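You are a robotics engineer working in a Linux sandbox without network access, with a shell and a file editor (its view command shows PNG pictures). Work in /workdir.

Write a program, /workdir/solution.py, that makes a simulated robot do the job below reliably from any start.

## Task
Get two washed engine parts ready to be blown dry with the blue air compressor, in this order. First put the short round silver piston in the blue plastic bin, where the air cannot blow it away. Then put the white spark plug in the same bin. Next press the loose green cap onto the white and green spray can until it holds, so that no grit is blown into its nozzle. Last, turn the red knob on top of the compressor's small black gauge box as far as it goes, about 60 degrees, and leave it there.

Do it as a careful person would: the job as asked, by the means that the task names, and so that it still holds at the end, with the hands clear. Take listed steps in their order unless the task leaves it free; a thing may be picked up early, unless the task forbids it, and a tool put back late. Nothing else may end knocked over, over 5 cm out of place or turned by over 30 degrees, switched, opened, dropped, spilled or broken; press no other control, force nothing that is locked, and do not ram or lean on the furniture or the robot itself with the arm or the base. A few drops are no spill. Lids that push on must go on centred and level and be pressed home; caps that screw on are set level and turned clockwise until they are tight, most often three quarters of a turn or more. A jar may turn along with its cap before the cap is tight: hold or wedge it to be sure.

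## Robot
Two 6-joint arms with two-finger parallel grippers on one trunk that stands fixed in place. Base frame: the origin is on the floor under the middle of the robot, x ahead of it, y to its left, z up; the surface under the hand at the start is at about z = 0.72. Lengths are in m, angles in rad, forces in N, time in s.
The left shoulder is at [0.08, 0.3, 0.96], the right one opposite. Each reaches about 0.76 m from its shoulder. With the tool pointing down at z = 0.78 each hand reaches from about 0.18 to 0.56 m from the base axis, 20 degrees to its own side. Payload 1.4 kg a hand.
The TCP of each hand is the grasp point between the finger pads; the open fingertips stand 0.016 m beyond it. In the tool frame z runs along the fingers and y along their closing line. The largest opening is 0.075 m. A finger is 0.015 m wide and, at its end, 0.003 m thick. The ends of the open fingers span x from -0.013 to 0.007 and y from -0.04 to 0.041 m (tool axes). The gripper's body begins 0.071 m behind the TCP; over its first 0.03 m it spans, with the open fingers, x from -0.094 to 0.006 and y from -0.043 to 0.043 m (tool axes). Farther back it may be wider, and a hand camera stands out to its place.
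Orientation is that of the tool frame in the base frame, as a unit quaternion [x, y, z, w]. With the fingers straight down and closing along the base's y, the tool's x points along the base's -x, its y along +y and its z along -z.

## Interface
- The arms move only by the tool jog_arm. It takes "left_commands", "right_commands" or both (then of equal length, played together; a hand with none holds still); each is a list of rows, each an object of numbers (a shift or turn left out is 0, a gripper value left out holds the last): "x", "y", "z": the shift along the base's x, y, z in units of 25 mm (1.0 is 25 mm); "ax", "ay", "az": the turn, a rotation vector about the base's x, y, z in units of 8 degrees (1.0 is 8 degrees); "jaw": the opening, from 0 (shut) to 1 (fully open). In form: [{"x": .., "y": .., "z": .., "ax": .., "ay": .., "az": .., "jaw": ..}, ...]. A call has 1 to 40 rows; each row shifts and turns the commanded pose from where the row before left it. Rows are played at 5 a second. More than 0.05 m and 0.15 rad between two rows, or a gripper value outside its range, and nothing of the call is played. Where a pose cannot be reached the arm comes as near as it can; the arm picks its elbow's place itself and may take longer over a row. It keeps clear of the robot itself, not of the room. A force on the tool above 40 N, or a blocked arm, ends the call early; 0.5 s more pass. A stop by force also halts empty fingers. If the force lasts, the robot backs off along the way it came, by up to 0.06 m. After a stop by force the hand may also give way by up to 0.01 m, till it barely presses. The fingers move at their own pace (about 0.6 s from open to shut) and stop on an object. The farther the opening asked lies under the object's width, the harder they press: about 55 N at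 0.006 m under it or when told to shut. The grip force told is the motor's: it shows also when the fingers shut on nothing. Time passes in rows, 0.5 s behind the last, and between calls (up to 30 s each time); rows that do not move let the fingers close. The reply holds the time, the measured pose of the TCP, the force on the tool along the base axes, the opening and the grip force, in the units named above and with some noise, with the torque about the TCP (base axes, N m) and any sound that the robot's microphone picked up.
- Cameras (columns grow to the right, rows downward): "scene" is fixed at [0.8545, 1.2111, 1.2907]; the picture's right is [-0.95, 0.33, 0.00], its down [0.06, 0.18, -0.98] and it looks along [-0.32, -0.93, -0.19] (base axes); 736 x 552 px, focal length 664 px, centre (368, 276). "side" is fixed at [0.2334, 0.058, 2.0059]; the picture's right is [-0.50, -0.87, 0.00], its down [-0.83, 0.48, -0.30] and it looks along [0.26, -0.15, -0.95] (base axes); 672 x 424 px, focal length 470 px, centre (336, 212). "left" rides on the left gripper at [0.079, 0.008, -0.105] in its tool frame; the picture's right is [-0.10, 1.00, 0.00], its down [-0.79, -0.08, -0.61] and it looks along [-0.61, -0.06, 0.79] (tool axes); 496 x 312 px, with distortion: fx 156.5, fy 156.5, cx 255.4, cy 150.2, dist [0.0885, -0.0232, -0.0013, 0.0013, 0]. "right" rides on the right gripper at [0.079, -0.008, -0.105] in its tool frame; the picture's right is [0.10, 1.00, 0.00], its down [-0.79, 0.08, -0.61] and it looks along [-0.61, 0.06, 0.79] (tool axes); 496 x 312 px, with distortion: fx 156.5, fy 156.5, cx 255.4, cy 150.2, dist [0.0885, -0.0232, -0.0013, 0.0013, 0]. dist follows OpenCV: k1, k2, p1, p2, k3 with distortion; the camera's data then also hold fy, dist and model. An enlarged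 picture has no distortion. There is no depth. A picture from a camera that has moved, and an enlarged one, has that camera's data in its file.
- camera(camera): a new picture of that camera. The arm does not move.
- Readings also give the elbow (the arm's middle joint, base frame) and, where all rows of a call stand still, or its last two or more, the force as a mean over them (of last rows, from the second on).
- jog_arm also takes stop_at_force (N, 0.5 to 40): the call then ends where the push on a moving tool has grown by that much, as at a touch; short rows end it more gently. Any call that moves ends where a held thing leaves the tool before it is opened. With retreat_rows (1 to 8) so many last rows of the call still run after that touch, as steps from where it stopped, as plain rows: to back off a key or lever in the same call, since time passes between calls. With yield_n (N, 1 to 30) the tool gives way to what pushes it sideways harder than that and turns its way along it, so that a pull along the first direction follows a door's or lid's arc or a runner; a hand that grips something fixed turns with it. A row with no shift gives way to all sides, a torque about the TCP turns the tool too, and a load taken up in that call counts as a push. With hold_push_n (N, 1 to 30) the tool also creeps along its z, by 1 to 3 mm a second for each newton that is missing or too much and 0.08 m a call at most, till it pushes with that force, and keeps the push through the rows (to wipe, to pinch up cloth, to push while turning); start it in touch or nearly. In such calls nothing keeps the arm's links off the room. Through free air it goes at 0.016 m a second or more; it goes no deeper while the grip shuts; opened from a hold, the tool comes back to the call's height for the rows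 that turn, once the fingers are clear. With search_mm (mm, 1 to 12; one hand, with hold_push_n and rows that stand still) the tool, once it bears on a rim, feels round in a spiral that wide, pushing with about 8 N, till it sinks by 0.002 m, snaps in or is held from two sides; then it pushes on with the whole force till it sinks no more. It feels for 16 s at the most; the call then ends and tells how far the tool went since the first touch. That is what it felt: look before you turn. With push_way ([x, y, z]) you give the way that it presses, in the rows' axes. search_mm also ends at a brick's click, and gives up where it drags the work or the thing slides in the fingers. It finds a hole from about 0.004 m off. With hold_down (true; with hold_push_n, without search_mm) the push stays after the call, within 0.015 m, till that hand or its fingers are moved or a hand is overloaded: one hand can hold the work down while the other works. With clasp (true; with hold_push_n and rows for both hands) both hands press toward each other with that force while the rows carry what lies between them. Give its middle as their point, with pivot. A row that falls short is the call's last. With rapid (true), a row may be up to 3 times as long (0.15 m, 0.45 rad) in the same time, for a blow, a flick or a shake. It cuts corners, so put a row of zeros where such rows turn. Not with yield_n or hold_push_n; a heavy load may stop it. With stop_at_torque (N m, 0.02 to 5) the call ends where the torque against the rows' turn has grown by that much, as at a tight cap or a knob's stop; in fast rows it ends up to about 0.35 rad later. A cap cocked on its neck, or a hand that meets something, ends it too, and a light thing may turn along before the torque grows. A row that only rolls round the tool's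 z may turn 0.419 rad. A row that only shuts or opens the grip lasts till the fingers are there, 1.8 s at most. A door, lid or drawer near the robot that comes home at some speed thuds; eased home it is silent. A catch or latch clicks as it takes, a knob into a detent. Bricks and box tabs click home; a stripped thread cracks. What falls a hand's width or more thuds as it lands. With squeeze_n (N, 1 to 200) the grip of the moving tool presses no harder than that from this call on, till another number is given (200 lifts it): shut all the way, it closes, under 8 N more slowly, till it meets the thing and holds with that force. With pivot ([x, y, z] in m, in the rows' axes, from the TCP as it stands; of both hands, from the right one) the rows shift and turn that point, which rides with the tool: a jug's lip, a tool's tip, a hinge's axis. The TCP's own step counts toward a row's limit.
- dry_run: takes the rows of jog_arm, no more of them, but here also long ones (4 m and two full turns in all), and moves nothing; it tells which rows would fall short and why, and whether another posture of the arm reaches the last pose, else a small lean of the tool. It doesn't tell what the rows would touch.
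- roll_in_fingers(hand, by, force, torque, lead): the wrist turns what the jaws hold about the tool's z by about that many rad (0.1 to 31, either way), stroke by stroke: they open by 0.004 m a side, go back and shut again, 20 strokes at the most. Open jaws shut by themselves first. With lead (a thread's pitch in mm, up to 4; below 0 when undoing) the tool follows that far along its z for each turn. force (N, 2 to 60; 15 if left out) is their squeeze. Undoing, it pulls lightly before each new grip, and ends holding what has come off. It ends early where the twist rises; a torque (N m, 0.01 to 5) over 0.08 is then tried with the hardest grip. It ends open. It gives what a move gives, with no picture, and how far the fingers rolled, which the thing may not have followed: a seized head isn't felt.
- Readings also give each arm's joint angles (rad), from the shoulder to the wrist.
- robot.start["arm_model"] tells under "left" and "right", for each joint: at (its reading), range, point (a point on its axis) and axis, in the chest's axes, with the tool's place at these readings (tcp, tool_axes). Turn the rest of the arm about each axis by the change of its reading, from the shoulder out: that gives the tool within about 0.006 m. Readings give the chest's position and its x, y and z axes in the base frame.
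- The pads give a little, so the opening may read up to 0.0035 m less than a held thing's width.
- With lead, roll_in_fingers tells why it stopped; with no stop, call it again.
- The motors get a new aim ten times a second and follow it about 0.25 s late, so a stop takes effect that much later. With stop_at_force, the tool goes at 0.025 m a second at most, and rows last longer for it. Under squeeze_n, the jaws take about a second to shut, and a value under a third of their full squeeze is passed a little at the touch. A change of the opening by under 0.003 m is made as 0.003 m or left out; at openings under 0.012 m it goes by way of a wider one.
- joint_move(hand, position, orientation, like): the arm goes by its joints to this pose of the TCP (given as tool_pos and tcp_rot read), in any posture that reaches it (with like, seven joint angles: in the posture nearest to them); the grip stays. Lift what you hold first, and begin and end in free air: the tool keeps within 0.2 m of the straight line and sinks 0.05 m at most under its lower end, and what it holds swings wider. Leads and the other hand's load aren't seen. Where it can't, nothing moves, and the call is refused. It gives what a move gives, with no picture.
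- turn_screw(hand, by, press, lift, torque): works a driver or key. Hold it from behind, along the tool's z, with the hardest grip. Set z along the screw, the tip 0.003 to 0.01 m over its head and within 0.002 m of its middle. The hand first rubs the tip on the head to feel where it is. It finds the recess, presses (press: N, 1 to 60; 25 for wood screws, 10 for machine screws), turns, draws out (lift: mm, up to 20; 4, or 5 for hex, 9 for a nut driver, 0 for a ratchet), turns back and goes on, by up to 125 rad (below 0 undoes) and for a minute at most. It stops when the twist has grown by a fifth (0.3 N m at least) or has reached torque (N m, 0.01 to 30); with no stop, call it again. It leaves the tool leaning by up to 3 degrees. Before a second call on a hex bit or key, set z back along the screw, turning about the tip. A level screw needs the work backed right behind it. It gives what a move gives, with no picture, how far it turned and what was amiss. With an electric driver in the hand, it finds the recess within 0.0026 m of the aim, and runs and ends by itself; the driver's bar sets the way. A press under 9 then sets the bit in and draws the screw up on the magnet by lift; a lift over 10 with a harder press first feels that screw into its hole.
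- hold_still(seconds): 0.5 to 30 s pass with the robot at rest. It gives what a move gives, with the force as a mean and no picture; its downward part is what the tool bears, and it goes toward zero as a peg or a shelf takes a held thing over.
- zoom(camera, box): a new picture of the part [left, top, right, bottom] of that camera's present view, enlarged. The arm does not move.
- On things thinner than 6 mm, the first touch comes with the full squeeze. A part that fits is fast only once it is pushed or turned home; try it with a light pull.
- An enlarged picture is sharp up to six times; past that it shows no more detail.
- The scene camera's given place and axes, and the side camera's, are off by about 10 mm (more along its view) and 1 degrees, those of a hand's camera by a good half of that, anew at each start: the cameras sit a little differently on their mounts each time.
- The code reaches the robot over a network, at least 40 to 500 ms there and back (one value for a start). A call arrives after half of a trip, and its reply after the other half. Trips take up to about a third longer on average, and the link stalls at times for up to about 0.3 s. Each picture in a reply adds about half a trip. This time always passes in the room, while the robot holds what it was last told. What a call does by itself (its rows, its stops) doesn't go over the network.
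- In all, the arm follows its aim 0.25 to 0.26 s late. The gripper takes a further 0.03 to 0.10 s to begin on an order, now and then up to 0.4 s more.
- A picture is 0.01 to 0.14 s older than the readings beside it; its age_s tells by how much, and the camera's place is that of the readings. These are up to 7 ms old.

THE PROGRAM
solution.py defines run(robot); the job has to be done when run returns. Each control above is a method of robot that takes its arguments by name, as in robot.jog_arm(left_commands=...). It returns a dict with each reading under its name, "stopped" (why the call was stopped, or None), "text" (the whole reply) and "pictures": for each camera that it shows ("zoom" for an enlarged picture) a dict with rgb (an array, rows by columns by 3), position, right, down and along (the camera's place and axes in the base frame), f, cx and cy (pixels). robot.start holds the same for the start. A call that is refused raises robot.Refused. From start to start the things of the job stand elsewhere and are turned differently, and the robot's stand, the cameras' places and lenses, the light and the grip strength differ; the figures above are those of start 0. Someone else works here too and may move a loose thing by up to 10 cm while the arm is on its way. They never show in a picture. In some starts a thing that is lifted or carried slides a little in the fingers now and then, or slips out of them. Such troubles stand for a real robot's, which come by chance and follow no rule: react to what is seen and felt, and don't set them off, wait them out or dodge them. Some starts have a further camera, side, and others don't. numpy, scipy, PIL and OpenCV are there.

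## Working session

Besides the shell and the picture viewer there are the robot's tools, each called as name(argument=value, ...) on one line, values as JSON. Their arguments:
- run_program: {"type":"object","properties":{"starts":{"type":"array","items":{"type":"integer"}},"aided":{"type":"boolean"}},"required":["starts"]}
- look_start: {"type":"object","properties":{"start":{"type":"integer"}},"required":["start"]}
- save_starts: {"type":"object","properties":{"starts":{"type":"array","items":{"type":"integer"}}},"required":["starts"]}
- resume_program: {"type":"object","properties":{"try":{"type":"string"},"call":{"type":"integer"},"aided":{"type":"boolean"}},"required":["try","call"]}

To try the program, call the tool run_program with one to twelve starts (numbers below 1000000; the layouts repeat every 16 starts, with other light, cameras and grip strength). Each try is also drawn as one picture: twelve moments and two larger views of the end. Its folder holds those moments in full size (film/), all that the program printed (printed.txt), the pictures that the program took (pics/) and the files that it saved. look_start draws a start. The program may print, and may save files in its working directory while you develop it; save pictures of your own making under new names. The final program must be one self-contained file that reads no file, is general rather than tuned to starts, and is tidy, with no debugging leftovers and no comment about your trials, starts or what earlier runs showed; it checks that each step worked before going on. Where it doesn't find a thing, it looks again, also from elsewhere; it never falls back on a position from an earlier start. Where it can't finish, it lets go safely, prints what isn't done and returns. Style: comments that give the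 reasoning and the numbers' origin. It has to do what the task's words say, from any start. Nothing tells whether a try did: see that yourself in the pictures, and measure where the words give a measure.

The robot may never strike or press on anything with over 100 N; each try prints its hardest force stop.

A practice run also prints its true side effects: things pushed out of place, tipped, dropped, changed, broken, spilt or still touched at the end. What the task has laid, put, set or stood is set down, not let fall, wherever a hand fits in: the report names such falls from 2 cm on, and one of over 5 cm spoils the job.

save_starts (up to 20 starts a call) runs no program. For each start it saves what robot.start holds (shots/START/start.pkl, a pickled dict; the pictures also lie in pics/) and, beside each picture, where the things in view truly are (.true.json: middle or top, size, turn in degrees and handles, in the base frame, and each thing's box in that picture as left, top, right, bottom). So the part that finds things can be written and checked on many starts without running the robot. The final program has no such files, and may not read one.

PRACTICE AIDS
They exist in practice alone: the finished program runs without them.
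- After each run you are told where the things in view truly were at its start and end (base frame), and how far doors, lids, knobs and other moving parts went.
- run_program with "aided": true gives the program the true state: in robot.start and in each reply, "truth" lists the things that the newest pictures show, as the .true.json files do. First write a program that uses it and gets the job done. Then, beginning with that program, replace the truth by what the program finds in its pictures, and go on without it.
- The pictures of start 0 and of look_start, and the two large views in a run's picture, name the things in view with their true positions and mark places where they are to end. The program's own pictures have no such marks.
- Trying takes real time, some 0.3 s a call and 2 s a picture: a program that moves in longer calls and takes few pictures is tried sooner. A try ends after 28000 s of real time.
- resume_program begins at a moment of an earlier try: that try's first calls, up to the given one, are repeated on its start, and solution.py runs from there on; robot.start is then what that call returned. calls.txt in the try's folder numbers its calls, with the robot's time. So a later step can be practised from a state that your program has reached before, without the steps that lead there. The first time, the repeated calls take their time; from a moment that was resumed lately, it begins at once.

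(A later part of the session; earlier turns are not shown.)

```bash
cd /workdir && cat src/a_geometry.py src/b_calibration.py
```

```text
from types import SimpleNamespace

import cv2
import numpy as np
from scipy import ndimage
from scipy.linalg import block_diag
from scipy.optimize import least_squares
from scipy.spatial.transform import Rotation

X, Y, Z = np.eye(3)
BENCH = 0.72  # height of the bench top, from the task


# ---------------------------------------------------------------- geometry
# A pose is a pair (position, rotation matrix); most functions take stacks of them.

def unit(v):
    return v / np.maximum(np.linalg.norm(v, axis=-1, keepdims=True), 1e-12)


def rot(vector):
    return Rotation.from_rotvec(vector).as_matrix()


def rotvec(matrix):
    return Rotation.from_matrix(matrix).as_rotvec()


def about(axis, angle):
    """Rotation(s) about the coordinate axis 0, 1 or 2."""
    angle = np.asarray(angle, float)
    i, j = (axis + 1) % 3, (axis + 2) % 3
    R = np.zeros(angle.shape + (3, 3))
    R[..., axis, axis] = 1
    R[..., i, i] = R[..., j, j] = np.cos(angle)
    R[..., j, i] = np.sin(angle)
    R[..., i, j] = -R[..., j, i]
    return R


def apply(R, v):
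    return (R @ np.asarray(v)[..., None])[..., 0]


def compose(a, b):
    return a[0] + apply(a[1], b[0]), a[1] @ b[1]


def inverse(a):
    R = np.swapaxes(a[1], -1, -2)
    return -apply(R, a[0]), R


def batched(function, size, *stacks):
    """A function's results for long stacks, worked out a part at a time to spare memory."""
    return np.concatenate([function(*(stack[k:k + size] for stack in stacks)) for k in range(0, len(stacks[0]), size)])


def attitude(heading, lean, bank=0.0):
    """The tool pointing down, swung forward by lean, banked, then turned to a heading."""
    return about(2, heading) @ about(0, bank) @ about(1, np.pi - np.asarray(lean))


def length(*parts):
    return np.sqrt(sum(p * p for p in parts))


def outside(*excess):
    """Signed distance from a shape, given by how far a point exceeds each of its extents."""
    return length(*[np.maximum(e, 0) for e in excess]) + np.minimum(np.maximum.reduce(excess), 0)


def from_box(P, centre, half, rounding=0.0):
    return outside(*[np.abs(P[..., i] - centre[i]) - (half[i] - rounding) for i in range(3)]) - rounding


def from_cylinder(P, radius, low, high, axis=2, rounding=0.0):
    return outside(length(P[..., axis - 1], P[..., axis - 2]) - (radius - rounding),
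                   np.abs(P[..., axis] - (low + high) / 2) - ((high - low) / 2 - rounding)) - rounding


# ---------------------------------------------------------------- the arm
# Link sizes as in robot.start["arm_model"]. Joints: base yaw, shoulder, elbow, wrist pitch,
# wrist swing, roll; the three pitch angles add up to the tool's angle from straight up.

BASE = {'left': np.array([0.06, 0.3, 0.96]), 'right': np.array([0.06, -0.3, 0.96])}
SHOULDER, UPPER_ARM, FOREARM, FOREARM_BEND, WRIST_LINK = 0.02, 0.264, 0.2522, 0.2404, 0.074
WRIST = np.array([-0.044, 0, -0.1663])  # where the last two axes meet, in the tool frame
# The joint ranges less 0.15 rad for the joints' offsets. The elbow stays 0.3 rad short of
# straight, where it would no longer follow a pose smoothly.
Q_LOW = np.array([-1.4, -1.41, FOREARM_BEND + 0.3, -1.41, -1.41, -1.95])
Q_HIGH = np.array([1.4, 1.95, 2.95, 1.41, 1.41, 1.95])


def chain(side, q):
    """Elbow, wrist pitch joint and tool pose at the joint angles q."""
    yaw, upper = q[..., 0], q[..., 1]
    fore, pitch = upper + q[..., 2] - FOREARM_BEND, upper + q[..., 2] + q[..., 3]
    out = np.stack([np.cos(yaw), np.sin(yaw), 0 * yaw], -1)

    def link(size, angle):
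        return size * (np.sin(angle)[..., None] * out + np.cos(angle)[..., None] * Z)

    elbow = BASE[side] + SHOULDER * out + link(UPPER_ARM, upper)
    wrist = elbow + link(FOREARM, fore)
    R = about(2, yaw) @ about(1, pitch) @ about(0, q[..., 4]) @ about(2, q[..., 5])
    return elbow, wrist, (wrist + link(WRIST_LINK, pitch) - R @ WRIST, R)


def forward(side, q):
    return chain(side, q)[2]


def jacobian(side, q, point=(0, 0, 0)):
    """How a point of the tool shifts (three rows) and the tool turns (three more) with each joint."""
    position, R = forward(side, np.r_[[q], q + 1e-5 * np.eye(6)])
    position = position + R @ point
    return np.c_[position[1:] - position[0], rotvec(R[1:] @ R[0].T)].T / 1e-5


def joints_for(side, pose):
    """Joint angles for a tool pose. Out of reach, the elbow's angle runs on below straight."""
    w = pose[0] + pose[1] @ WRIST - BASE[side]
    yaw = np.arctan2(w[..., 1], w[..., 0])
    M = about(2, -yaw) @ pose[1]
    pitch = np.arctan2(M[..., 0, 2], M[..., 2, 2]) % (2 * np.pi)
    out = np.hypot(w[..., 0], w[..., 1]) - SHOULDER - WRIST_LINK * np.sin(pitch)
    up = w[..., 2] - WRIST_LINK * np.cos(pitch)
    cosine = (out ** 2 + up ** 2 - UPPER_ARM ** 2 - FOREARM ** 2) / (2 * UPPER_ARM * FOREARM)
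    bend = np.arccos(np.clip(cosine, -1, 1))
    upper = np.arctan2(out, up) - np.arctan2(FOREARM * np.sin(bend), UPPER_ARM + FOREARM * np.cos(bend))
    elbow = bend + FOREARM_BEND
    return np.stack([yaw, upper, elbow - 3 * np.maximum(cosine - 1, 0), pitch - upper - elbow,
                     -np.arcsin(np.clip(M[..., 1, 2], -1, 1)), np.arctan2(M[..., 1, 0], M[..., 1, 1])], -1)


def beyond_range(q, margin=0.0):
    return (np.maximum(Q_LOW + margin - q, 0) + np.maximum(q - Q_HIGH + margin, 0)).sum(-1)


def beads(corners, radius, spacing=0.009):
    """Spheres (x, y, z, radius) strung along a line through the corners."""
    corners = np.array(corners, float)
    runs = [np.linspace(a, b, int(np.ceil(np.linalg.norm(b - a) / spacing)), endpoint=False)
            for a, b in zip(corners, corners[1:])]
    points = np.concatenate(runs + [corners[-1:]])
    return np.c_[points, np.full(len(points), radius)]


def hand_parts(side, opening):
    """Both fingers, the body and the camera as spheres in the tool frame, measured in pictures."""
    parts = []
    for s in (-1, 1):
        def at(x, thickness, z):
            return x, s * (opening / 2 + thickness), z
        # A finger is a right triangle that thickens from 3 mm at its tip to 28 mm at its base.
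        parts.append(np.r_[
            beads([at(.006, .026, -.068), at(.006, .026, -.056), at(.006, .009, -.02), at(.006, .0015, .014),
                   at(-.006, .0015, .014), at(-.05, .012, -.036), at(-.096, .026, -.057),
                   at(-.096, .026, -.068), at(.006, .026, -.068)], .002),
            beads([at(.006, .002, -.056), at(.006, .002, .005)], .002),
            beads([at(-.096, .002, -.057), at(-.05, .002, -.036), at(-.014, .002, .005)], .002)])
    parts.append(np.r_[beads([(-.002, -.034, -.079), (-.002, .034, -.079), (-.086, .034, -.079),
                              (-.086, -.034, -.079), (-.002, -.034, -.079)], .009, .014),    # rail plate
                       beads([(-.044, 0, -.09), (-.044, 0, -.19)], .03, .02),                # motors
                       beads([(-.08, 0, -.1)], .018)])
    y = 0.008 if side == 'left' else -0.008
    parts.append(np.r_[beads([(-.01, y, -.125), (.07, y, -.125)], .006), beads([(.088, y, -.123)], .018)])
    return parts


FINGERS = 2 * len(hand_parts('left', 0)[0])  # so many of the hand's spheres are the fingers'


def arm_spheres(side, q, carried):
    """Centres and radii of spheres round the arm's links and those carried in the tool frame."""
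    elbow, wrist, (p, R) = chain(side, q)
    centres = [wrist + (elbow - wrist) * t for t in np.linspace(0, 1, 7)]
    centres += [BASE[side] + (elbow - BASE[side]) * t for t in (0.5, 0.75)]
    # The wrist's swing motor stands out at right angles to the tool and does not roll with it.
    swing_axis = R @ about(2, -q[..., 5]) @ X
    centres += [p + R @ WRIST - swing_axis * d for d in (0.04, 0.065)]
    centres = np.stack(centres, -2)
    hand = p[..., None, :] + carried[:, :3] @ np.swapaxes(R, -1, -2)
    return np.concatenate([hand, centres], -2), np.r_[carried[:, 3], np.full(centres.shape[-2], 0.042)]


# ---------------------------------------------------------------- the things
# Sizes are measured in enlarged pictures. The frames of the piston, the plug and the cap lie in
# their middles, with z along their axes (toward the crown, the thread and the top); those of the
# can and the bin lie in the middle of their feet, with the bin's low end at its -y. The
# compressor's frame is in the middle of its knob, with y toward the tank's wheeled end.

ROUND = {'piston': (0.030, 0.0235), 'plug': (0.008, 0.035), 'cap': (0.0324, 0.023)}  # radius, half length
CAN_R, CAN_H, CAN_SEAT = 0.0328, 0.1615, 0.131
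BIN_HALF, BIN_H, BIN_SILL, BIN_FLOOR = (0.0725, 0.1175), 0.125, 0.065, 0.004
UPRIGHT, LYING, UPSIDE_DOWN = about(1, np.array([0, 0.5, 1]) * np.pi)


def below_middle(name, R):
    """How far a round thing, turned like this, reaches down from its middle."""
    radius, half = ROUND[name]
    steep = np.minimum(np.abs(R[..., 2, 2]), 1)
    return half * steep + radius * np.sqrt(1 - steep ** 2)


def body_spheres(name):
    """A round thing as spheres in its own frame."""
    radius, half = ROUND[name]
    if name == 'plug':  # only its hexagon is as thick as the full radius
        return np.r_[beads([(0, 0, -0.03), (0, 0, 0.03)], 0.006), [(0, 0, 0.008, radius)]]
    return np.concatenate([beads(about(2, np.arange(20) * np.pi / 10) @ (radius - 0.004, 0, z), 0.004)
                           for z in (0.004 - half, 0, half - 0.004)])


def placed(pose, spheres):
    return np.c_[pose[0] + spheres[:, :3] @ pose[1].T, spheres[:, 3]]


def from_bin(P):
    x, y, z = np.abs(P[..., 0]), P[..., 1], P[..., 2]
    side = outside(np.abs(x - 0.0712) - 0.003, np.abs(y) - BIN_HALF[1], z - BIN_H)
    back = outside(x - BIN_HALF[0], np.abs(y - 0.1115) - 0.006, z - BIN_H)  # with its stacking lip
    sill = outside(x - BIN_HALF[0], np.abs(y + 0.1155) - 0.003, z - BIN_SILL)
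    posts = outside(np.abs(x - 0.0655) - 0.007, np.abs(y + 0.1155) - 0.002, z - BIN_H)
    return np.minimum.reduce([side, back, sill, posts])


def from_compressor(P):
    return np.minimum.reduce([
        from_box(P, (.004, .004, -.056), (.037, .037, .044), .006),               # gauge box
        from_cylinder(P - (0, .004, -.05), .024, -.053, 0, 0),                    # gauge
        from_box(P, (.008, -.18, 0), (.085, .11, .085), .015),                    # motor
        from_cylinder(P - (.008, 0, -.195), .119, -.42, .069, 1, .055),           # tank
        from_cylinder(P - (.008, -.017, -.336), .073, -.137, .137, 0, .008)])     # wheels


def from_can(P):
    return np.minimum.reduce([from_cylinder(P, CAN_R, 0, 0.128), from_cylinder(P, 0.028, 0.1, 0.147, 2, 0.016),
                              from_cylinder(P, 0.009, 0.1, CAN_H)])


# For each thing: the signed distance from it, and the corners of a box that holds it.
SHAPES = {
    **{name: (lambda P, r=r, h=h: from_cylinder(P, r, -h, h), (-r, -r, -h), (r, r, h)) for name, (r, h) in ROUND.items()},
    'can': (from_can, (-.033, -.033, 0), (.033, .033, .162)),
    'bin': (from_bin, (-.075, -.119, 0), (.075, .119, .125)),
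    'knob': (lambda P: from_cylinder(P, 0.014, -0.013, 0.013), (-.014, -.014, -.013), (.014, .014, .013)),
    'compressor': (from_compressor, (-.13, -.42, -.41), (.146, .07, .085)),
    # The plate that carries the arms, in the base frame.
    'stand': (lambda P: from_box(P, (0, 0, .87), (.175, .43, .025)), (-.175, -.43, .845), (.175, .43, .895)),
    'beyond': (lambda P: -P[..., 0], (0, -2, 0), (1, 2, 2)),
}


def from_thing(name, pose, P, within=np.inf):
    """Distances of points from a thing; those beyond `within` are only bounded from below."""
    distance, low, high = SHAPES[name]
    local = (P - pose[0]) @ pose[1]
    result = np.maximum(low - local, local - high).max(-1)
    near = result < within
    result[near] = distance(local[near])
    return result


# ---------------------------------------------------------------- self-calibration
# The readings are off by up to 6 degrees, mainly through a constant offset in each joint. These
# offsets and the seat of the hand's camera are found from the hand's own pictures: the two rays
# to any spot that shows in two pictures have to meet.

# What is found, with its expected spread: five joint offsets (the base yaw's would only turn
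# the whole frame), the gains of the four joints' sag, and the camera's turn and shift.
SPREAD = np.r_[0.01, 0.015, 0.05, 0.05, 0.05, [0.3] * 4, [0.006] * 3, [0.0045] * 3]
SLACK = np.r_[[0.002] * 3, [0.0007] * 3]  # what is left over at a single pose, in rad and m


class Calibration:
    """Turns an arm's readings into true poses, in a frame of that arm's own."""

    def __init__(self, side):
        self.side, self.values, self.doubt = side, np.zeros(len(SPREAD)), SPREAD
        self.frame = np.zeros(3), np.eye(3)  # sets the bench level and at its known height

    def joint_errors(self, q):
        # Each joint gives way in proportion to the torque of the weight beyond it.
        pitch = q[..., 1] + q[..., 2] + q[..., 3]
        wrist = 0.12 * np.sin(pitch) * np.cos(q[..., 4])
        elbow = wrist + 0.4 * np.sin(q[..., 1] + q[..., 2] - FOREARM_BEND)
        shoulder = elbow + 0.7 * np.sin(q[..., 1])
        torques = np.stack([shoulder, elbow, wrist, 0.06 * np.cos(pitch) * np.sin(q[..., 4])], -1)
        errors = np.zeros(q.shape) + np.r_[0, self.values[:5]]
        errors[..., 1:5] += torques * np.radians([0.45, 2.0, 4.5, 6.0]) * (1 + self.values[5:9])
        return errors

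    def tool(self, q):
        return compose(self.frame, forward(self.side, q + self.joint_errors(q)))

    def to_room(self, points):
        return self.frame[0] + points @ self.frame[1].T

    def camera(self, q, mount):
        return compose(self.tool(q), (mount[0] + self.values[12:], rot(self.values[9:12]) @ mount[1]))

    def place(self, view):
        """Gives a view of this arm's camera its true pose, and marks what the hand hides in it."""
        view.pose = self.camera(view.q, view.mount)
        view.free[:] = 1
        for part in hand_parts(self.side, view.width)[:3] + view.load:
            view.hide(placed(self.tool(view.q), part), 0.0015 + 1.5 * self.doubt[12:].max())
        return view

    def readings_for(self, pose):
        true = joints_for(self.side, compose(inverse(self.frame), pose))
        return true - self.joint_errors(true - self.joint_errors(true))


class View:
    """A picture with its lens and its camera's pose (columns: right, down, along)."""

    def __init__(self, picture):
        self.rgb = picture['rgb']
        self.size = np.array(self.rgb.shape[1::-1])
        self.focal = np.array([picture['f'], picture.get('fy', picture['f'])])
        self.centre = np.array([picture['cx'], picture['cy']])
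        self.dist = np.asarray(picture.get('dist', np.zeros(5)), float)
        axes = np.array([picture['right'], picture['down'], picture['along']]).T
        self.pose = np.array(picture['position']), rot(rotvec(axes))
        self.free = np.ones(self.rgb.shape[:2], np.uint8)  # 0 where the hand hides the room
        self.maps = {}

    def project(self, P):
        """Pixels of points; those that no part of the lens sees land far outside the picture."""
        local = (P - self.pose[0]) @ self.pose[1]
        depth = np.maximum(local[..., 2], 1e-6)
        x, y = local[..., 0] / depth, local[..., 1] / depth
        k1, k2, p1, p2, k3 = self.dist
        r2 = x * x + y * y
        near = np.minimum(r2, 4.0)  # the polynomial folds back beyond the picture's corners
        gain = 1 + near * (k1 + near * (k2 + near * k3))
        bent = np.stack([x * gain + 2 * p1 * x * y + p2 * (near + 2 * x * x),
                         y * gain + 2 * p2 * x * y + p1 * (near + 2 * y * y)], -1)
        return np.where(r2[..., None] < 9, self.centre + self.focal * bent, -1e4)

    def local_rays(self, pixels):
        flat = ((np.asarray(pixels, float) - self.centre) / self.focal).reshape(-1, 1, 2)
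        flat = cv2.undistortPointsIter(flat, np.eye(3), self.dist, None, None, (3, 30, 1e-7))[:, 0]
        return unit(np.c_[flat, np.ones(len(flat))])

    def rays(self, pixels):
        return self.local_rays(pixels) @ self.pose[1].T

    def hide(self, spheres, margin):
        """Marks the part of the picture that a convex body, given as spheres, covers."""
        points = (spheres[:, None, :3] + (spheres[:, None, 3:] + margin) * np.r_[np.eye(3), -np.eye(3)]).reshape(-1, 3)
        pixels = self.project(points)
        pixels = pixels[pixels[:, 0] > -1e4]
        if len(pixels) > 2:
            cv2.fillConvexPoly(self.free, cv2.convexHull(pixels.astype(np.int32)), 0)


def keypoints(view, zoomed):
    """Rays, descriptors and the rays' errors for the spots in a picture and an enlarged part of it."""
    rest = view.free.copy()
    corners = view.project(zoomed.pose[0] + zoomed.rays([(0, 0), zoomed.size])).astype(int)
    cv2.rectangle(rest, corners[0], corners[1], 0, -1)
    rays, words, errors = [np.zeros((0, 3))], [np.zeros((0, 128))], [np.zeros(0)]
    for picture, mask in ((view, rest), (zoomed, zoomed.free)):
        # The square root evens out the grain between the dark and the bright parts.
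        grey = np.sqrt(cv2.cvtColor(picture.rgb, cv2.COLOR_RGB2GRAY).astype(np.float32) + 4)
        grey = np.clip(128 + 45 * (grey - cv2.GaussianBlur(grey, (0, 0), 12)), 0, 255).astype(np.uint8)
        sift = cv2.SIFT_create(900, contrastThreshold=0.012, enable_precise_upscale=True)
        spots, found = sift.detectAndCompute(grey, mask)
        if spots:
            rays.append(picture.local_rays([np.add(spot.pt, 0.5) for spot in spots]))
            words.append(np.sqrt(found / found.sum(1, keepdims=True)))
            errors.append(np.array([0.3 + 0.08 * spot.size for spot in spots]) * rays[-1][:, 2] ** 1.5 / picture.focal[0])
    return np.concatenate(rays), np.concatenate(words), np.concatenate(errors)


class Matches:
    """Pairs of spots that look alike and whose rays pass each other within the angle gate."""

    def __init__(self, views, keys, gate, ratio):
        found = [np.zeros((0, 9))]
        for i, j in zip(*np.triu_indices(len(views), 1)):
            base = views[j].pose[0] - views[i].pose[0]
            if np.linalg.norm(base) < 0.02 or min(len(keys[i][0]), len(keys[j][0])) < 2:
                continue
            a, b = keys[i][0] @ views[i].pose[1].T, keys[j][0] @ views[j].pose[1].T
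            unlike = np.sqrt(np.maximum(1 - keys[i][1] @ keys[j][1].T, 0))
            mate, two = unlike.argmin(1), np.partition(unlike, 1, axis=1)
            good = (two[:, 0] < ratio * two[:, 1]) & (unlike.argmin(0)[mate] == np.arange(len(mate)))
            good &= np.abs((unit(np.cross(base, a)) * b[mate]).sum(1)) < gate
            good &= (b[mate] - a) @ unit(base) < gate  # the rays meet in front of the cameras
            found.append(np.c_[np.tile((i, j), (good.sum(), 1)), keys[i][0][good], keys[j][0][mate[good]],
                               np.hypot(keys[i][2][good], keys[j][2][mate[good]])])
        found = np.concatenate(found)
        self.i, self.j = found[:, :2].T.astype(int)
        self.a, self.b, self.error = found[:, 2:5], found[:, 5:8], found[:, 8]

    def misses(self, position, R):
        """By how much the rays miss each other, in units of their error, for these camera poses."""
        a, b = apply(R[self.i], self.a), apply(R[self.j], self.b)
        base = unit(position[self.j] - position[self.i])
        u, v = np.cross(base, a), np.cross(base, b)
        return (u * b).sum(1) / np.sqrt(((u * u + v * v).sum(1)) / 2 + 1e-4) / self.error

    def points(self, position, R):
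        """Where the rays meet, and the error of each point's height."""
        a, b = apply(R[self.i], self.a), apply(R[self.j], self.b)
        normal = np.cross(a, b)
        sine = np.maximum(np.linalg.norm(normal, axis=1), 1e-6)
        depth = (np.cross(position[self.j] - position[self.i], b) * normal).sum(1) / sine ** 2
        return position[self.i] + a * depth[:, None], np.abs(depth) * self.error / sine


def calibrate(cal, stations):
    """Fits the calibration to pairs of a picture and an enlarged part of it; gives the spots found."""
    views = [view for view, _ in stations]
    keys = [keypoints(*station) for station in stations]
    q = np.array([view.q for view in views])
    mounts = tuple(np.array([view.mount[k] for view in views]) for k in (0, 1))
    count = len(SPREAD)

    def poses(x):
        cal.values, slack = x[:count] * SPREAD, x[count:].reshape(-1, 6) * SLACK
        position, R = cal.camera(q, mounts)
        return position + slack[:, 3:], rot(slack[:, :3]) @ R

    x = np.r_[cal.values / SPREAD, np.zeros(6 * len(views))]
    # First with a wide gate and only the clearest matches; wrong ones lose their weight by degrees.
    for gate, ratio, scales in ((0.1, 0.75, (30, 20, 14, 10, 7, 5, 4, 3, 2, 2)), (0.012, 0.88, (2, 1.5, 1.5))):
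        for view, *pose in zip(views, *poses(x)):
            view.pose = tuple(pose)
        pairs = Matches(views, keys, gate, ratio)
        for scale in scales:
            e = pairs.misses(*poses(x))
            J = np.stack([pairs.misses(*poses(x + 1e-3 * step)) - e for step in np.eye(len(x))], 1) / 1e-3
            weight = 0.5 / (scale + e * e / scale) ** 2
            H = J.T @ (J * weight[:, None]) + np.eye(len(x))
            x = x - np.linalg.solve(H, J.T @ (weight * e) + x)
    good = np.abs(pairs.misses(*poses(x))) < 1.5
    points, errors = pairs.points(*poses(x))
    cal.doubt = np.sqrt(np.diag(np.linalg.inv(H))[:count]) * SPREAD
    return points[good], errors[good]


def level(cal, points, errors):
    """Turns and shifts the arm's frame so that the spots on the bench lie level at its height."""
    near = (np.abs(points[:, 2] - BENCH) < 0.04) & (errors < 0.01)
    middle = np.array([0.5, 0.2, BENCH])
    points, errors = points[near] - middle, np.hypot(errors[near], 0.0007)
    A = np.c_[np.ones(len(points)), points[:, :2]]
    planes = np.stack(np.meshgrid(np.arange(-.03, .03, .001), *[np.arange(-.024, .025, .004)] * 2), -1).reshape(-1, 3)
    support = np.array([np.exp(-0.5 * ((A @ plane - points[:, 2]) / (errors + 0.001)) ** 2) @ (1 / errors) for plane in planes])
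    plane = planes[support.argmax()]
    for _ in range(8):
        weight = 1 / (errors + (A @ plane - points[:, 2]) ** 2 / (2 * errors)) ** 2
        plane = np.linalg.solve(A.T @ (A * weight[:, None]) + np.diag([1e3, 1e4, 1e4]), A.T @ (weight * points[:, 2]))
    R = rot([-plane[2], plane[1], 0])
    cal.frame = compose((middle - R @ (middle + plane[0] * Z), R), cal.frame)
    return int((np.abs(A @ plane - points[:, 2]) < 2 * errors).sum())
```

```bash
cd /workdir && cat src/c_planning.py src/d_arm.py
```

```text
# ---------------------------------------------------------------- planning

class Failed(Exception):
    """A step could not be done; the message says what went wrong."""


class Blocked(Failed):
    """The arm has no clear way, or has met something on it."""


def cheapest(cost, low, high, screen, cells=None, rounds=40):
    """The cheapest points of a box and their costs, found by varying the best ones so far.

    The quick cost `screen` weeds out hopeless starts. With cell sizes for the first coordinates,
    only each cell's best point is kept, which gives a choice of different solutions."""
    rng = np.random.default_rng(0)
    low, high = np.array(low, float), np.array(high, float)
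    cells = (high - low + 1e-9) / 300 if cells is None else cells
    x = rng.uniform(low, high, (30 * 50 * rounds, len(low)))
    x = x[np.argsort(batched(screen, 5000, x))[:40 * rounds]]
    c = batched(cost, 300, x)
    for i in range(rounds + 1):
        order = np.argsort(c)
        firsts = np.unique(np.floor(x[order, :len(cells)] / cells), axis=0, return_index=True)[1]
        keep = order[np.sort(firsts)][:150]
        x, c = x[keep], c[keep]
        if i < rounds:
            steps = rng.normal(size=(300, len(low))) * (rng.uniform(size=(300, len(low))) < 0.5)
            steps *= (high - low) * np.exp(rng.uniform(np.log(0.005), np.log(0.15), (300, 1)))
            more = np.clip(x[(len(x) * rng.uniform(size=300) ** 2).astype(int)] + steps, low, high)
            x, c = np.r_[x, more], np.r_[c, cost(more)]
    return x, c


class Space:
    """The room that one arm has with a given opening and load, among the things as they stand."""
    AMPLE = 0.035  # more clearance than this is of no interest

    def __init__(self, arm, things, opening, load=None, floor=BENCH):
        self.side, self.cal, self.margin, self.floor = arm.side, arm.cal, arm.margin, floor
        self.things = dict(things, stand=(np.zeros(3), np.eye(3)))
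        self.spheres = np.concatenate(hand_parts(arm.side, opening))
        if load is not None:
            self.spheres = np.r_[self.spheres, load]
        centres, radii = arm_spheres(arm.other.side, arm.other.q, np.array([(-.03, 0, -.07, .1), (.088, 0, -.123, .03)]))
        self.other = centres, radii

    def distances(self, points):
        """The points' distances from each obstacle, the bench last."""
        found = [from_thing(name, pose, points, self.AMPLE + 0.045 + self.margin) for name, pose in self.things.items()]
        apart = np.full(points.shape[:-1], 1.0)
        near = np.abs(points[..., 1] - self.other[0][:, 1].mean()) < 0.3
        apart[near] = (np.linalg.norm(points[near][:, None] - self.other[0], axis=-1) - self.other[1]).min(-1)
        return np.stack(found + [apart, points[..., 2] - self.floor], -2)

    def gaps(self, q):
        """For joint readings q: how far each sphere of the arm is from each obstacle."""
        centres, radii = arm_spheres(self.side, q + self.cal.joint_errors(q), self.spheres)
        return self.distances(self.cal.to_room(centres)) - radii - self.margin

    def clearance(self, q):
        """The least distance from any obstacle but the bench."""
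        return self.gaps(q)[..., :-1, :].min((-1, -2))

    def route(self, start, goal, upright=None):
        """A smooth path of joint readings that keeps as clear as it can.

        With upright, an axis in the tool frame, that axis stays near the vertical."""
        ends = self.gaps(np.array([start, goal])).min(-1)
        if (ends[1] < np.minimum(ends[0], 0) - 0.003).any() or self.overreach(goal, [start]).max() > 0.1:
            raise Blocked('the %s arm has no room where it is to go' % self.side)
        ends = np.minimum(ends.min(0), 0.006) - 0.002
        # First guesses: straight, then ever higher over the things, then also drawn in.
        for height, inward in ((0, 0), (0.22, 0), (0.3, 0), (0.3, 0.1), (0.42, 0.1), (0.15, 0.15)):
            path = self.relaxed(self.arch(start, goal, BENCH + height, inward), upright)
            fine = resampled(path, 4 * len(path))
            if (self.gaps(fine).min((0, 2)) > ends).all() and self.overreach(fine, path).max() < 0.06:
                return path
        raise Blocked('the %s arm has no clear way' % self.side)

    def arch(self, start, goal, height, inward):
        count = int(np.clip(travel(np.linspace(start, goal, 5)).sum() / 0.02 + 8 + 12 * (height > BENCH), 8, 44))
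        t = np.linspace(0, 1, count)[:, None]
        if height <= BENCH:
            return start + (goal - start) * t
        across = np.clip(2 * t - 0.5, 0, 1)
        position, R = self.cal.tool(start + (goal - start) * across)
        raised = np.minimum(4 * np.minimum(t, 1 - t), 1)
        position = position + raised * (Z * np.maximum(height - position[:, 2:], 0)
                                        - inward * unit((position - BASE[self.side]) * (1, 1, 0)))
        path = np.clip(self.cal.readings_for((position, R)), Q_LOW, Q_HIGH)
        path[0], path[-1] = start, goal
        return path

    @staticmethod
    def overreach(q, path):
        """How far q is beyond the joints' ranges, widened to hold the path's ends."""
        low, high = np.min([Q_LOW, path[0], path[-1]], 0), np.max([Q_HIGH, path[0], path[-1]], 0)
        return np.maximum(low - q, 0) + np.maximum(q - high, 0)

    def relaxed(self, path, upright):
        """Pulls a path taut while the obstacles push it off (damped Gauss-Newton)."""
        groups = np.arange(0, len(self.spheres) + 11, 24)

        def strain(q):
            gaps = np.minimum.reduceat(self.gaps(q), groups, -1)
            gaps[..., -1, :] += 0.015  # the bench is even and well known
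            gaps = gaps.reshape(q.shape[:-1] + (-1,))
            parts = [np.maximum(self.AMPLE - gaps, 0) / 0.03 + np.maximum(0.012 - gaps, 0) / 0.002,
                     self.overreach(q, path) / 0.01]
            if upright is not None:
                parts.append((self.cal.tool(q)[1] @ upright)[..., :2] / 0.4)
            return np.concatenate(parts, -1)

        steps = np.diff(np.eye(len(path)), axis=0)
        bends = np.diff(steps, axis=0)
        stiffness = np.kron(steps.T @ steps / 0.02 ** 2 + bends.T @ bends / 0.005 ** 2, np.diag(LEVER ** 2))

        def energy(q):
            return (strain(q[1:-1]) ** 2).sum() + q.ravel() @ stiffness @ q.ravel()

        now, damping = energy(path), 1e4
        for _ in range(40):
            e = strain(path[1:-1] + np.r_[[np.zeros(6)], 1e-3 * np.eye(6)][:, None])
            J = np.moveaxis(e[1:] - e[0], 0, -1) / 1e-3
            H = block_diag(*(np.swapaxes(J, 1, 2) @ J)) + stiffness[6:-6, 6:-6]
            slope = np.einsum('nij,ni->nj', J, e[0]).ravel() + (stiffness @ path.ravel())[6:-6]
            for _ in range(6):
                trial = path.copy()
                trial[1:-1] -= np.linalg.solve(H + damping * np.diag(np.tile(LEVER ** 2, len(J))), slope).reshape(-1, 6)
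                after = energy(trial)
                if after < now:
                    break
                damping *= 5
            gain = now - after
            if gain > 0:
                path, now, damping = trial, after, damping / 3
            if gain < 0.002 * now:
                break
        return path


LEVER = np.array([0.45, 0.45, 0.4, 0.25, 0.18, 0.12])  # about how far each joint moves the hand, m/rad


def travel(path):
    """How far the farthest-moving part of the hand goes in each step of a path."""
    position, R = forward('left', path)
    corners = position[:, None] + np.array([(0, 0, .016), (-.1, 0, -.07), (.09, 0, -.12)]) @ np.swapaxes(R, 1, 2)
    return np.linalg.norm(np.diff(corners, axis=0), axis=-1).max(-1)


def resampled(path, count, marks=None):
    """Points along a path, evenly spaced in `marks` (by default in the points' numbers)."""
    marks = np.arange(len(path)) if marks is None else marks
    return np.stack([np.interp(np.linspace(0, marks[-1], count), marks, joint) for joint in path.T], -1)


# ---------------------------------------------------------------- driving an arm

OPEN = 0.075
# By friction each joint stays this far behind its command (rad), as measured in small steps.
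PLAY = np.array([0.005, 0.015, 0.005, 0.006, 0.007, 0.007])
STIFFNESS = np.array([80, 80, 80, 10, 10, 10])  # N m/rad, from the readings' lag under a known push


def scatter(q):
    """0 with the elbow well bent, up to 1 near full stretch, where the hand's height scatters by 5 mm."""
    return np.clip((0.7 + FOREARM_BEND - q[2]) / 0.25, 0, 1)


def trust(q):
    """How much of its play and of its error is made up for in each joint; more would add to the scatter."""
    return 1 - 0.55 * scatter(q) * np.array([0, 1, 1, 1, 0, 0])


class Slipped(Failed):
    """The held thing has left the fingers."""


class Arm:
    def __init__(self, robot, side):
        self.robot, self.side, self.cal = robot, side, Calibration(side)
        self.other, self.sounds = None, []
        self.margin = 0.025          # how far the hand may be from where it is thought to be
        self.load = None             # spheres round a held thing, in the tool frame
        self.upright = None          # its axis there, if that is to stay near the vertical
        self.least_width = 0.0       # the least opening that holds it
        self.take(robot.start)
        self.mount = compose(inverse(self.read), View(robot.start['pictures'][side]).pose)
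        self.aim = self.q            # the command, in joint angles
        self.slack = np.zeros(6)     # where each joint stands in its play, from -1 to 1
        self.sag = np.zeros(6)       # how far each joint stays behind besides, by the weight on it
        self.opening = self.width    # the opening that was asked for

    def take(self, reply):
        side = self.side
        self.read = np.array(reply[side + '_tool_pos']), Rotation.from_quat(reply[side + '_tcp_rot']).as_matrix()
        self.q = joints_for(side, self.read)
        self.width, self.force = reply[side + '_width'], np.array(reply[side + '_force'])
        self.reply = reply
        self.sounds.append(str(reply.get('heard')))

    @property
    def pose(self):
        return self.cal.tool(self.q)

    def play(self, aims, rest=0, jaw=None, **options):
        """One call: a row to each aim, then some still rows. Tells why it stopped early, or None."""
        position, R = forward(self.side, np.r_[[self.aim], np.reshape(aims, (-1, 6))])
        rows = []
        for shift, turn in zip(np.diff(position, axis=0), R[1:] @ np.swapaxes(R[:-1], 1, 2)):
            turn = rotvec(turn)
            parts = int(max(np.linalg.norm(shift) / 0.048, np.linalg.norm(turn) / 0.145)) + 1  # a row's limits
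            step = np.r_[shift / 0.025, np.degrees(turn) / 8] / parts
            rows += [dict(zip(('x', 'y', 'z', 'ax', 'ay', 'az'), map(float, step))) for _ in range(parts)]
        rows += [{'x': 0.0} for _ in range(rest)]
        if jaw is not None:
            self.opening = jaw
            rows[0]['jaw'] = float(np.clip(jaw / OPEN, 0, 1))
        self.take(self.robot.jog_arm(**{self.side + '_commands': rows}, **options))
        stopped = self.reply['stopped']
        if stopped:
            self.aim, self.slack, self.sag = self.q, np.zeros(6), np.zeros(6)
        elif len(aims):
            self.aim = aims[-1]
        if self.load is not None and (self.width < self.least_width or 'left the tool' in (stopped or '')):
            self.load = None
            raise Slipped('it slipped out of the fingers')
        return stopped

    def run(self, path, **options):
        """Goes along joint readings, one a row, leading each joint by its play and its sag."""
        aims, before = [], self.q
        self.sag = self.sag + trust(self.q) * (self.aim - self.q - trust(self.q) * PLAY * self.slack - self.sag)
        for q in path:
            # A joint that has next to nothing to do is not thrown right across its play.
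            self.slack, before = np.clip(self.slack + (q - before) / 0.002, -1, 1), q
            aims.append(q + self.sag + trust(q) * PLAY * self.slack)
        stopped = self.play(aims, **options)
        if not stopped:  # a joint that went too far now stands within its play
            self.slack = np.clip(self.slack + (path[-1] - self.q) / PLAY, -1, 1)
        return stopped

    def settle(self, q, within):
        """Corrects by the readings till the hand is where it is wanted, but leans on nothing."""
        position, R = forward(self.side, q)
        weights, spent = np.r_[1, 1, 1, [0.1] * 3], np.zeros(3)  # a turn counts as at 0.1 m from the TCP
        within += 0.003 * scatter(q)
        for i in range(8):  # the longer it takes, the less has to do
            off = weights * np.r_[position - self.read[0], rotvec(R @ self.read[1].T)]
            if np.linalg.norm(off) < within + 0.0004 * i or np.linalg.norm(spent) > 0.025:
                break
            # The joints with the least play do most of it.
            J = weights[:, None] * jacobian(self.side, self.q)
            step = np.linalg.solve(J.T @ J + np.diag(6 * PLAY) ** 2, J.T @ off)
            before = self.read[0]
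            if self.run([self.q + step]):
                break
            spent += trust(q).min() * (J[:3] @ step - (self.read[0] - before))
        if np.linalg.norm(spent) > 0.025 and np.linalg.norm(position - self.read[0]) > within + 0.006:
            self.ease()
            raise Blocked('the %s hand has met something' % self.side)

    def ease(self):
        """Takes back what the command lies beyond the joints' play, so that the hand presses on nothing."""
        lead = np.clip(self.aim - self.q, -PLAY, PLAY)
        self.slack, self.sag = lead / PLAY, np.zeros(6)
        self.play([self.q + lead], rest=1)

    def follow(self, path, space=None, within=0.004, pace=0.03):
        """Drives along a path: slower, and with more corrections, the nearer the obstacles are.

        With within = None the end is not corrected, as befits a move that ends in a touch."""
        path = np.clip(path, np.minimum(Q_LOW - 0.1, self.q), np.maximum(Q_HIGH + 0.1, self.q))
        path = resampled(path, 3 * len(path) - 2)
        room = np.full(len(path), Space.AMPLE) if space is None else space.gaps(path)[..., :-1, :].min((1, 2))
        steps = travel(path)
        ahead = np.cumsum(steps[::-1])[::-1]  # the last rows are short, since soft joints overshoot
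        stride = np.clip(np.minimum(0.7 * (room[1:] - 0.003), 0.6 * ahead), 0.006, pace)
        turn = np.abs(np.diff(path, axis=0)[:, [0, 3, 4, 5]]).sum(1) + np.abs(np.diff(path[:, 1] + path[:, 2]))
        marks = np.r_[0, np.cumsum(np.maximum(steps / stride, turn / 0.11) + 1e-6)]
        rows = resampled(np.c_[path, room], int(np.ceil(marks[-1])) + 1, marks)[1:]
        while len(rows):
            # The hand is set right before it goes into a tight place, and after every few rows in it.
            tight = np.r_[rows[:30, 6] < 0.018, True]
            count = min(4 * tight[0], len(rows))
            count += np.argmax(tight[count:])
            stopped = self.run(rows[:count, :6])
            if stopped:
                raise Blocked('the %s arm was stopped: %s' % (self.side, stopped))
            if count < len(rows) and rows[count, 6] < 0.018:
                self.settle(rows[count - 1, :6], 0.003)
            rows = rows[count:]
        if within is not None:
            self.settle(path[-1], within)

    def line(self, pose):
        """Joint readings along the straight line from here to a pose."""
        (a, A), t = self.pose, np.linspace(0, 1, 8)[:, None]
        return self.cal.readings_for((a + (pose[0] - a) * t, rot(rotvec(pose[1] @ A.T) * t) @ A))

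    def look(self, box=None):
        if box is None:
            picture = self.robot.camera(camera=self.side)['pictures'][self.side]
        else:
            picture = self.robot.zoom(camera=self.side, box=[int(b) for b in box])['pictures']['zoom']
        view = View(picture)
        view.q, view.mount, view.width = self.q, compose(inverse(self.read), view.pose), self.width
        view.load = [] if self.load is None else [self.load]
        return self.cal.place(view)

    def look_at(self, point, size):
        """A whole picture, and one enlarged to show so far round a point."""
        self.play([], rest=1)
        whole = self.look()
        span = np.abs(whole.project(point + size * np.r_[whole.pose[1].T, -whole.pose[1].T]) - whole.project(point)).max()
        half = whole.size / 2 * np.clip(2 * span / whole.size[1], 1 / 6, 1 / 2)
        middle = np.clip(whole.project(point), half, whole.size - half)
        return [whole, self.look(np.r_[middle - half, middle + half])]
```

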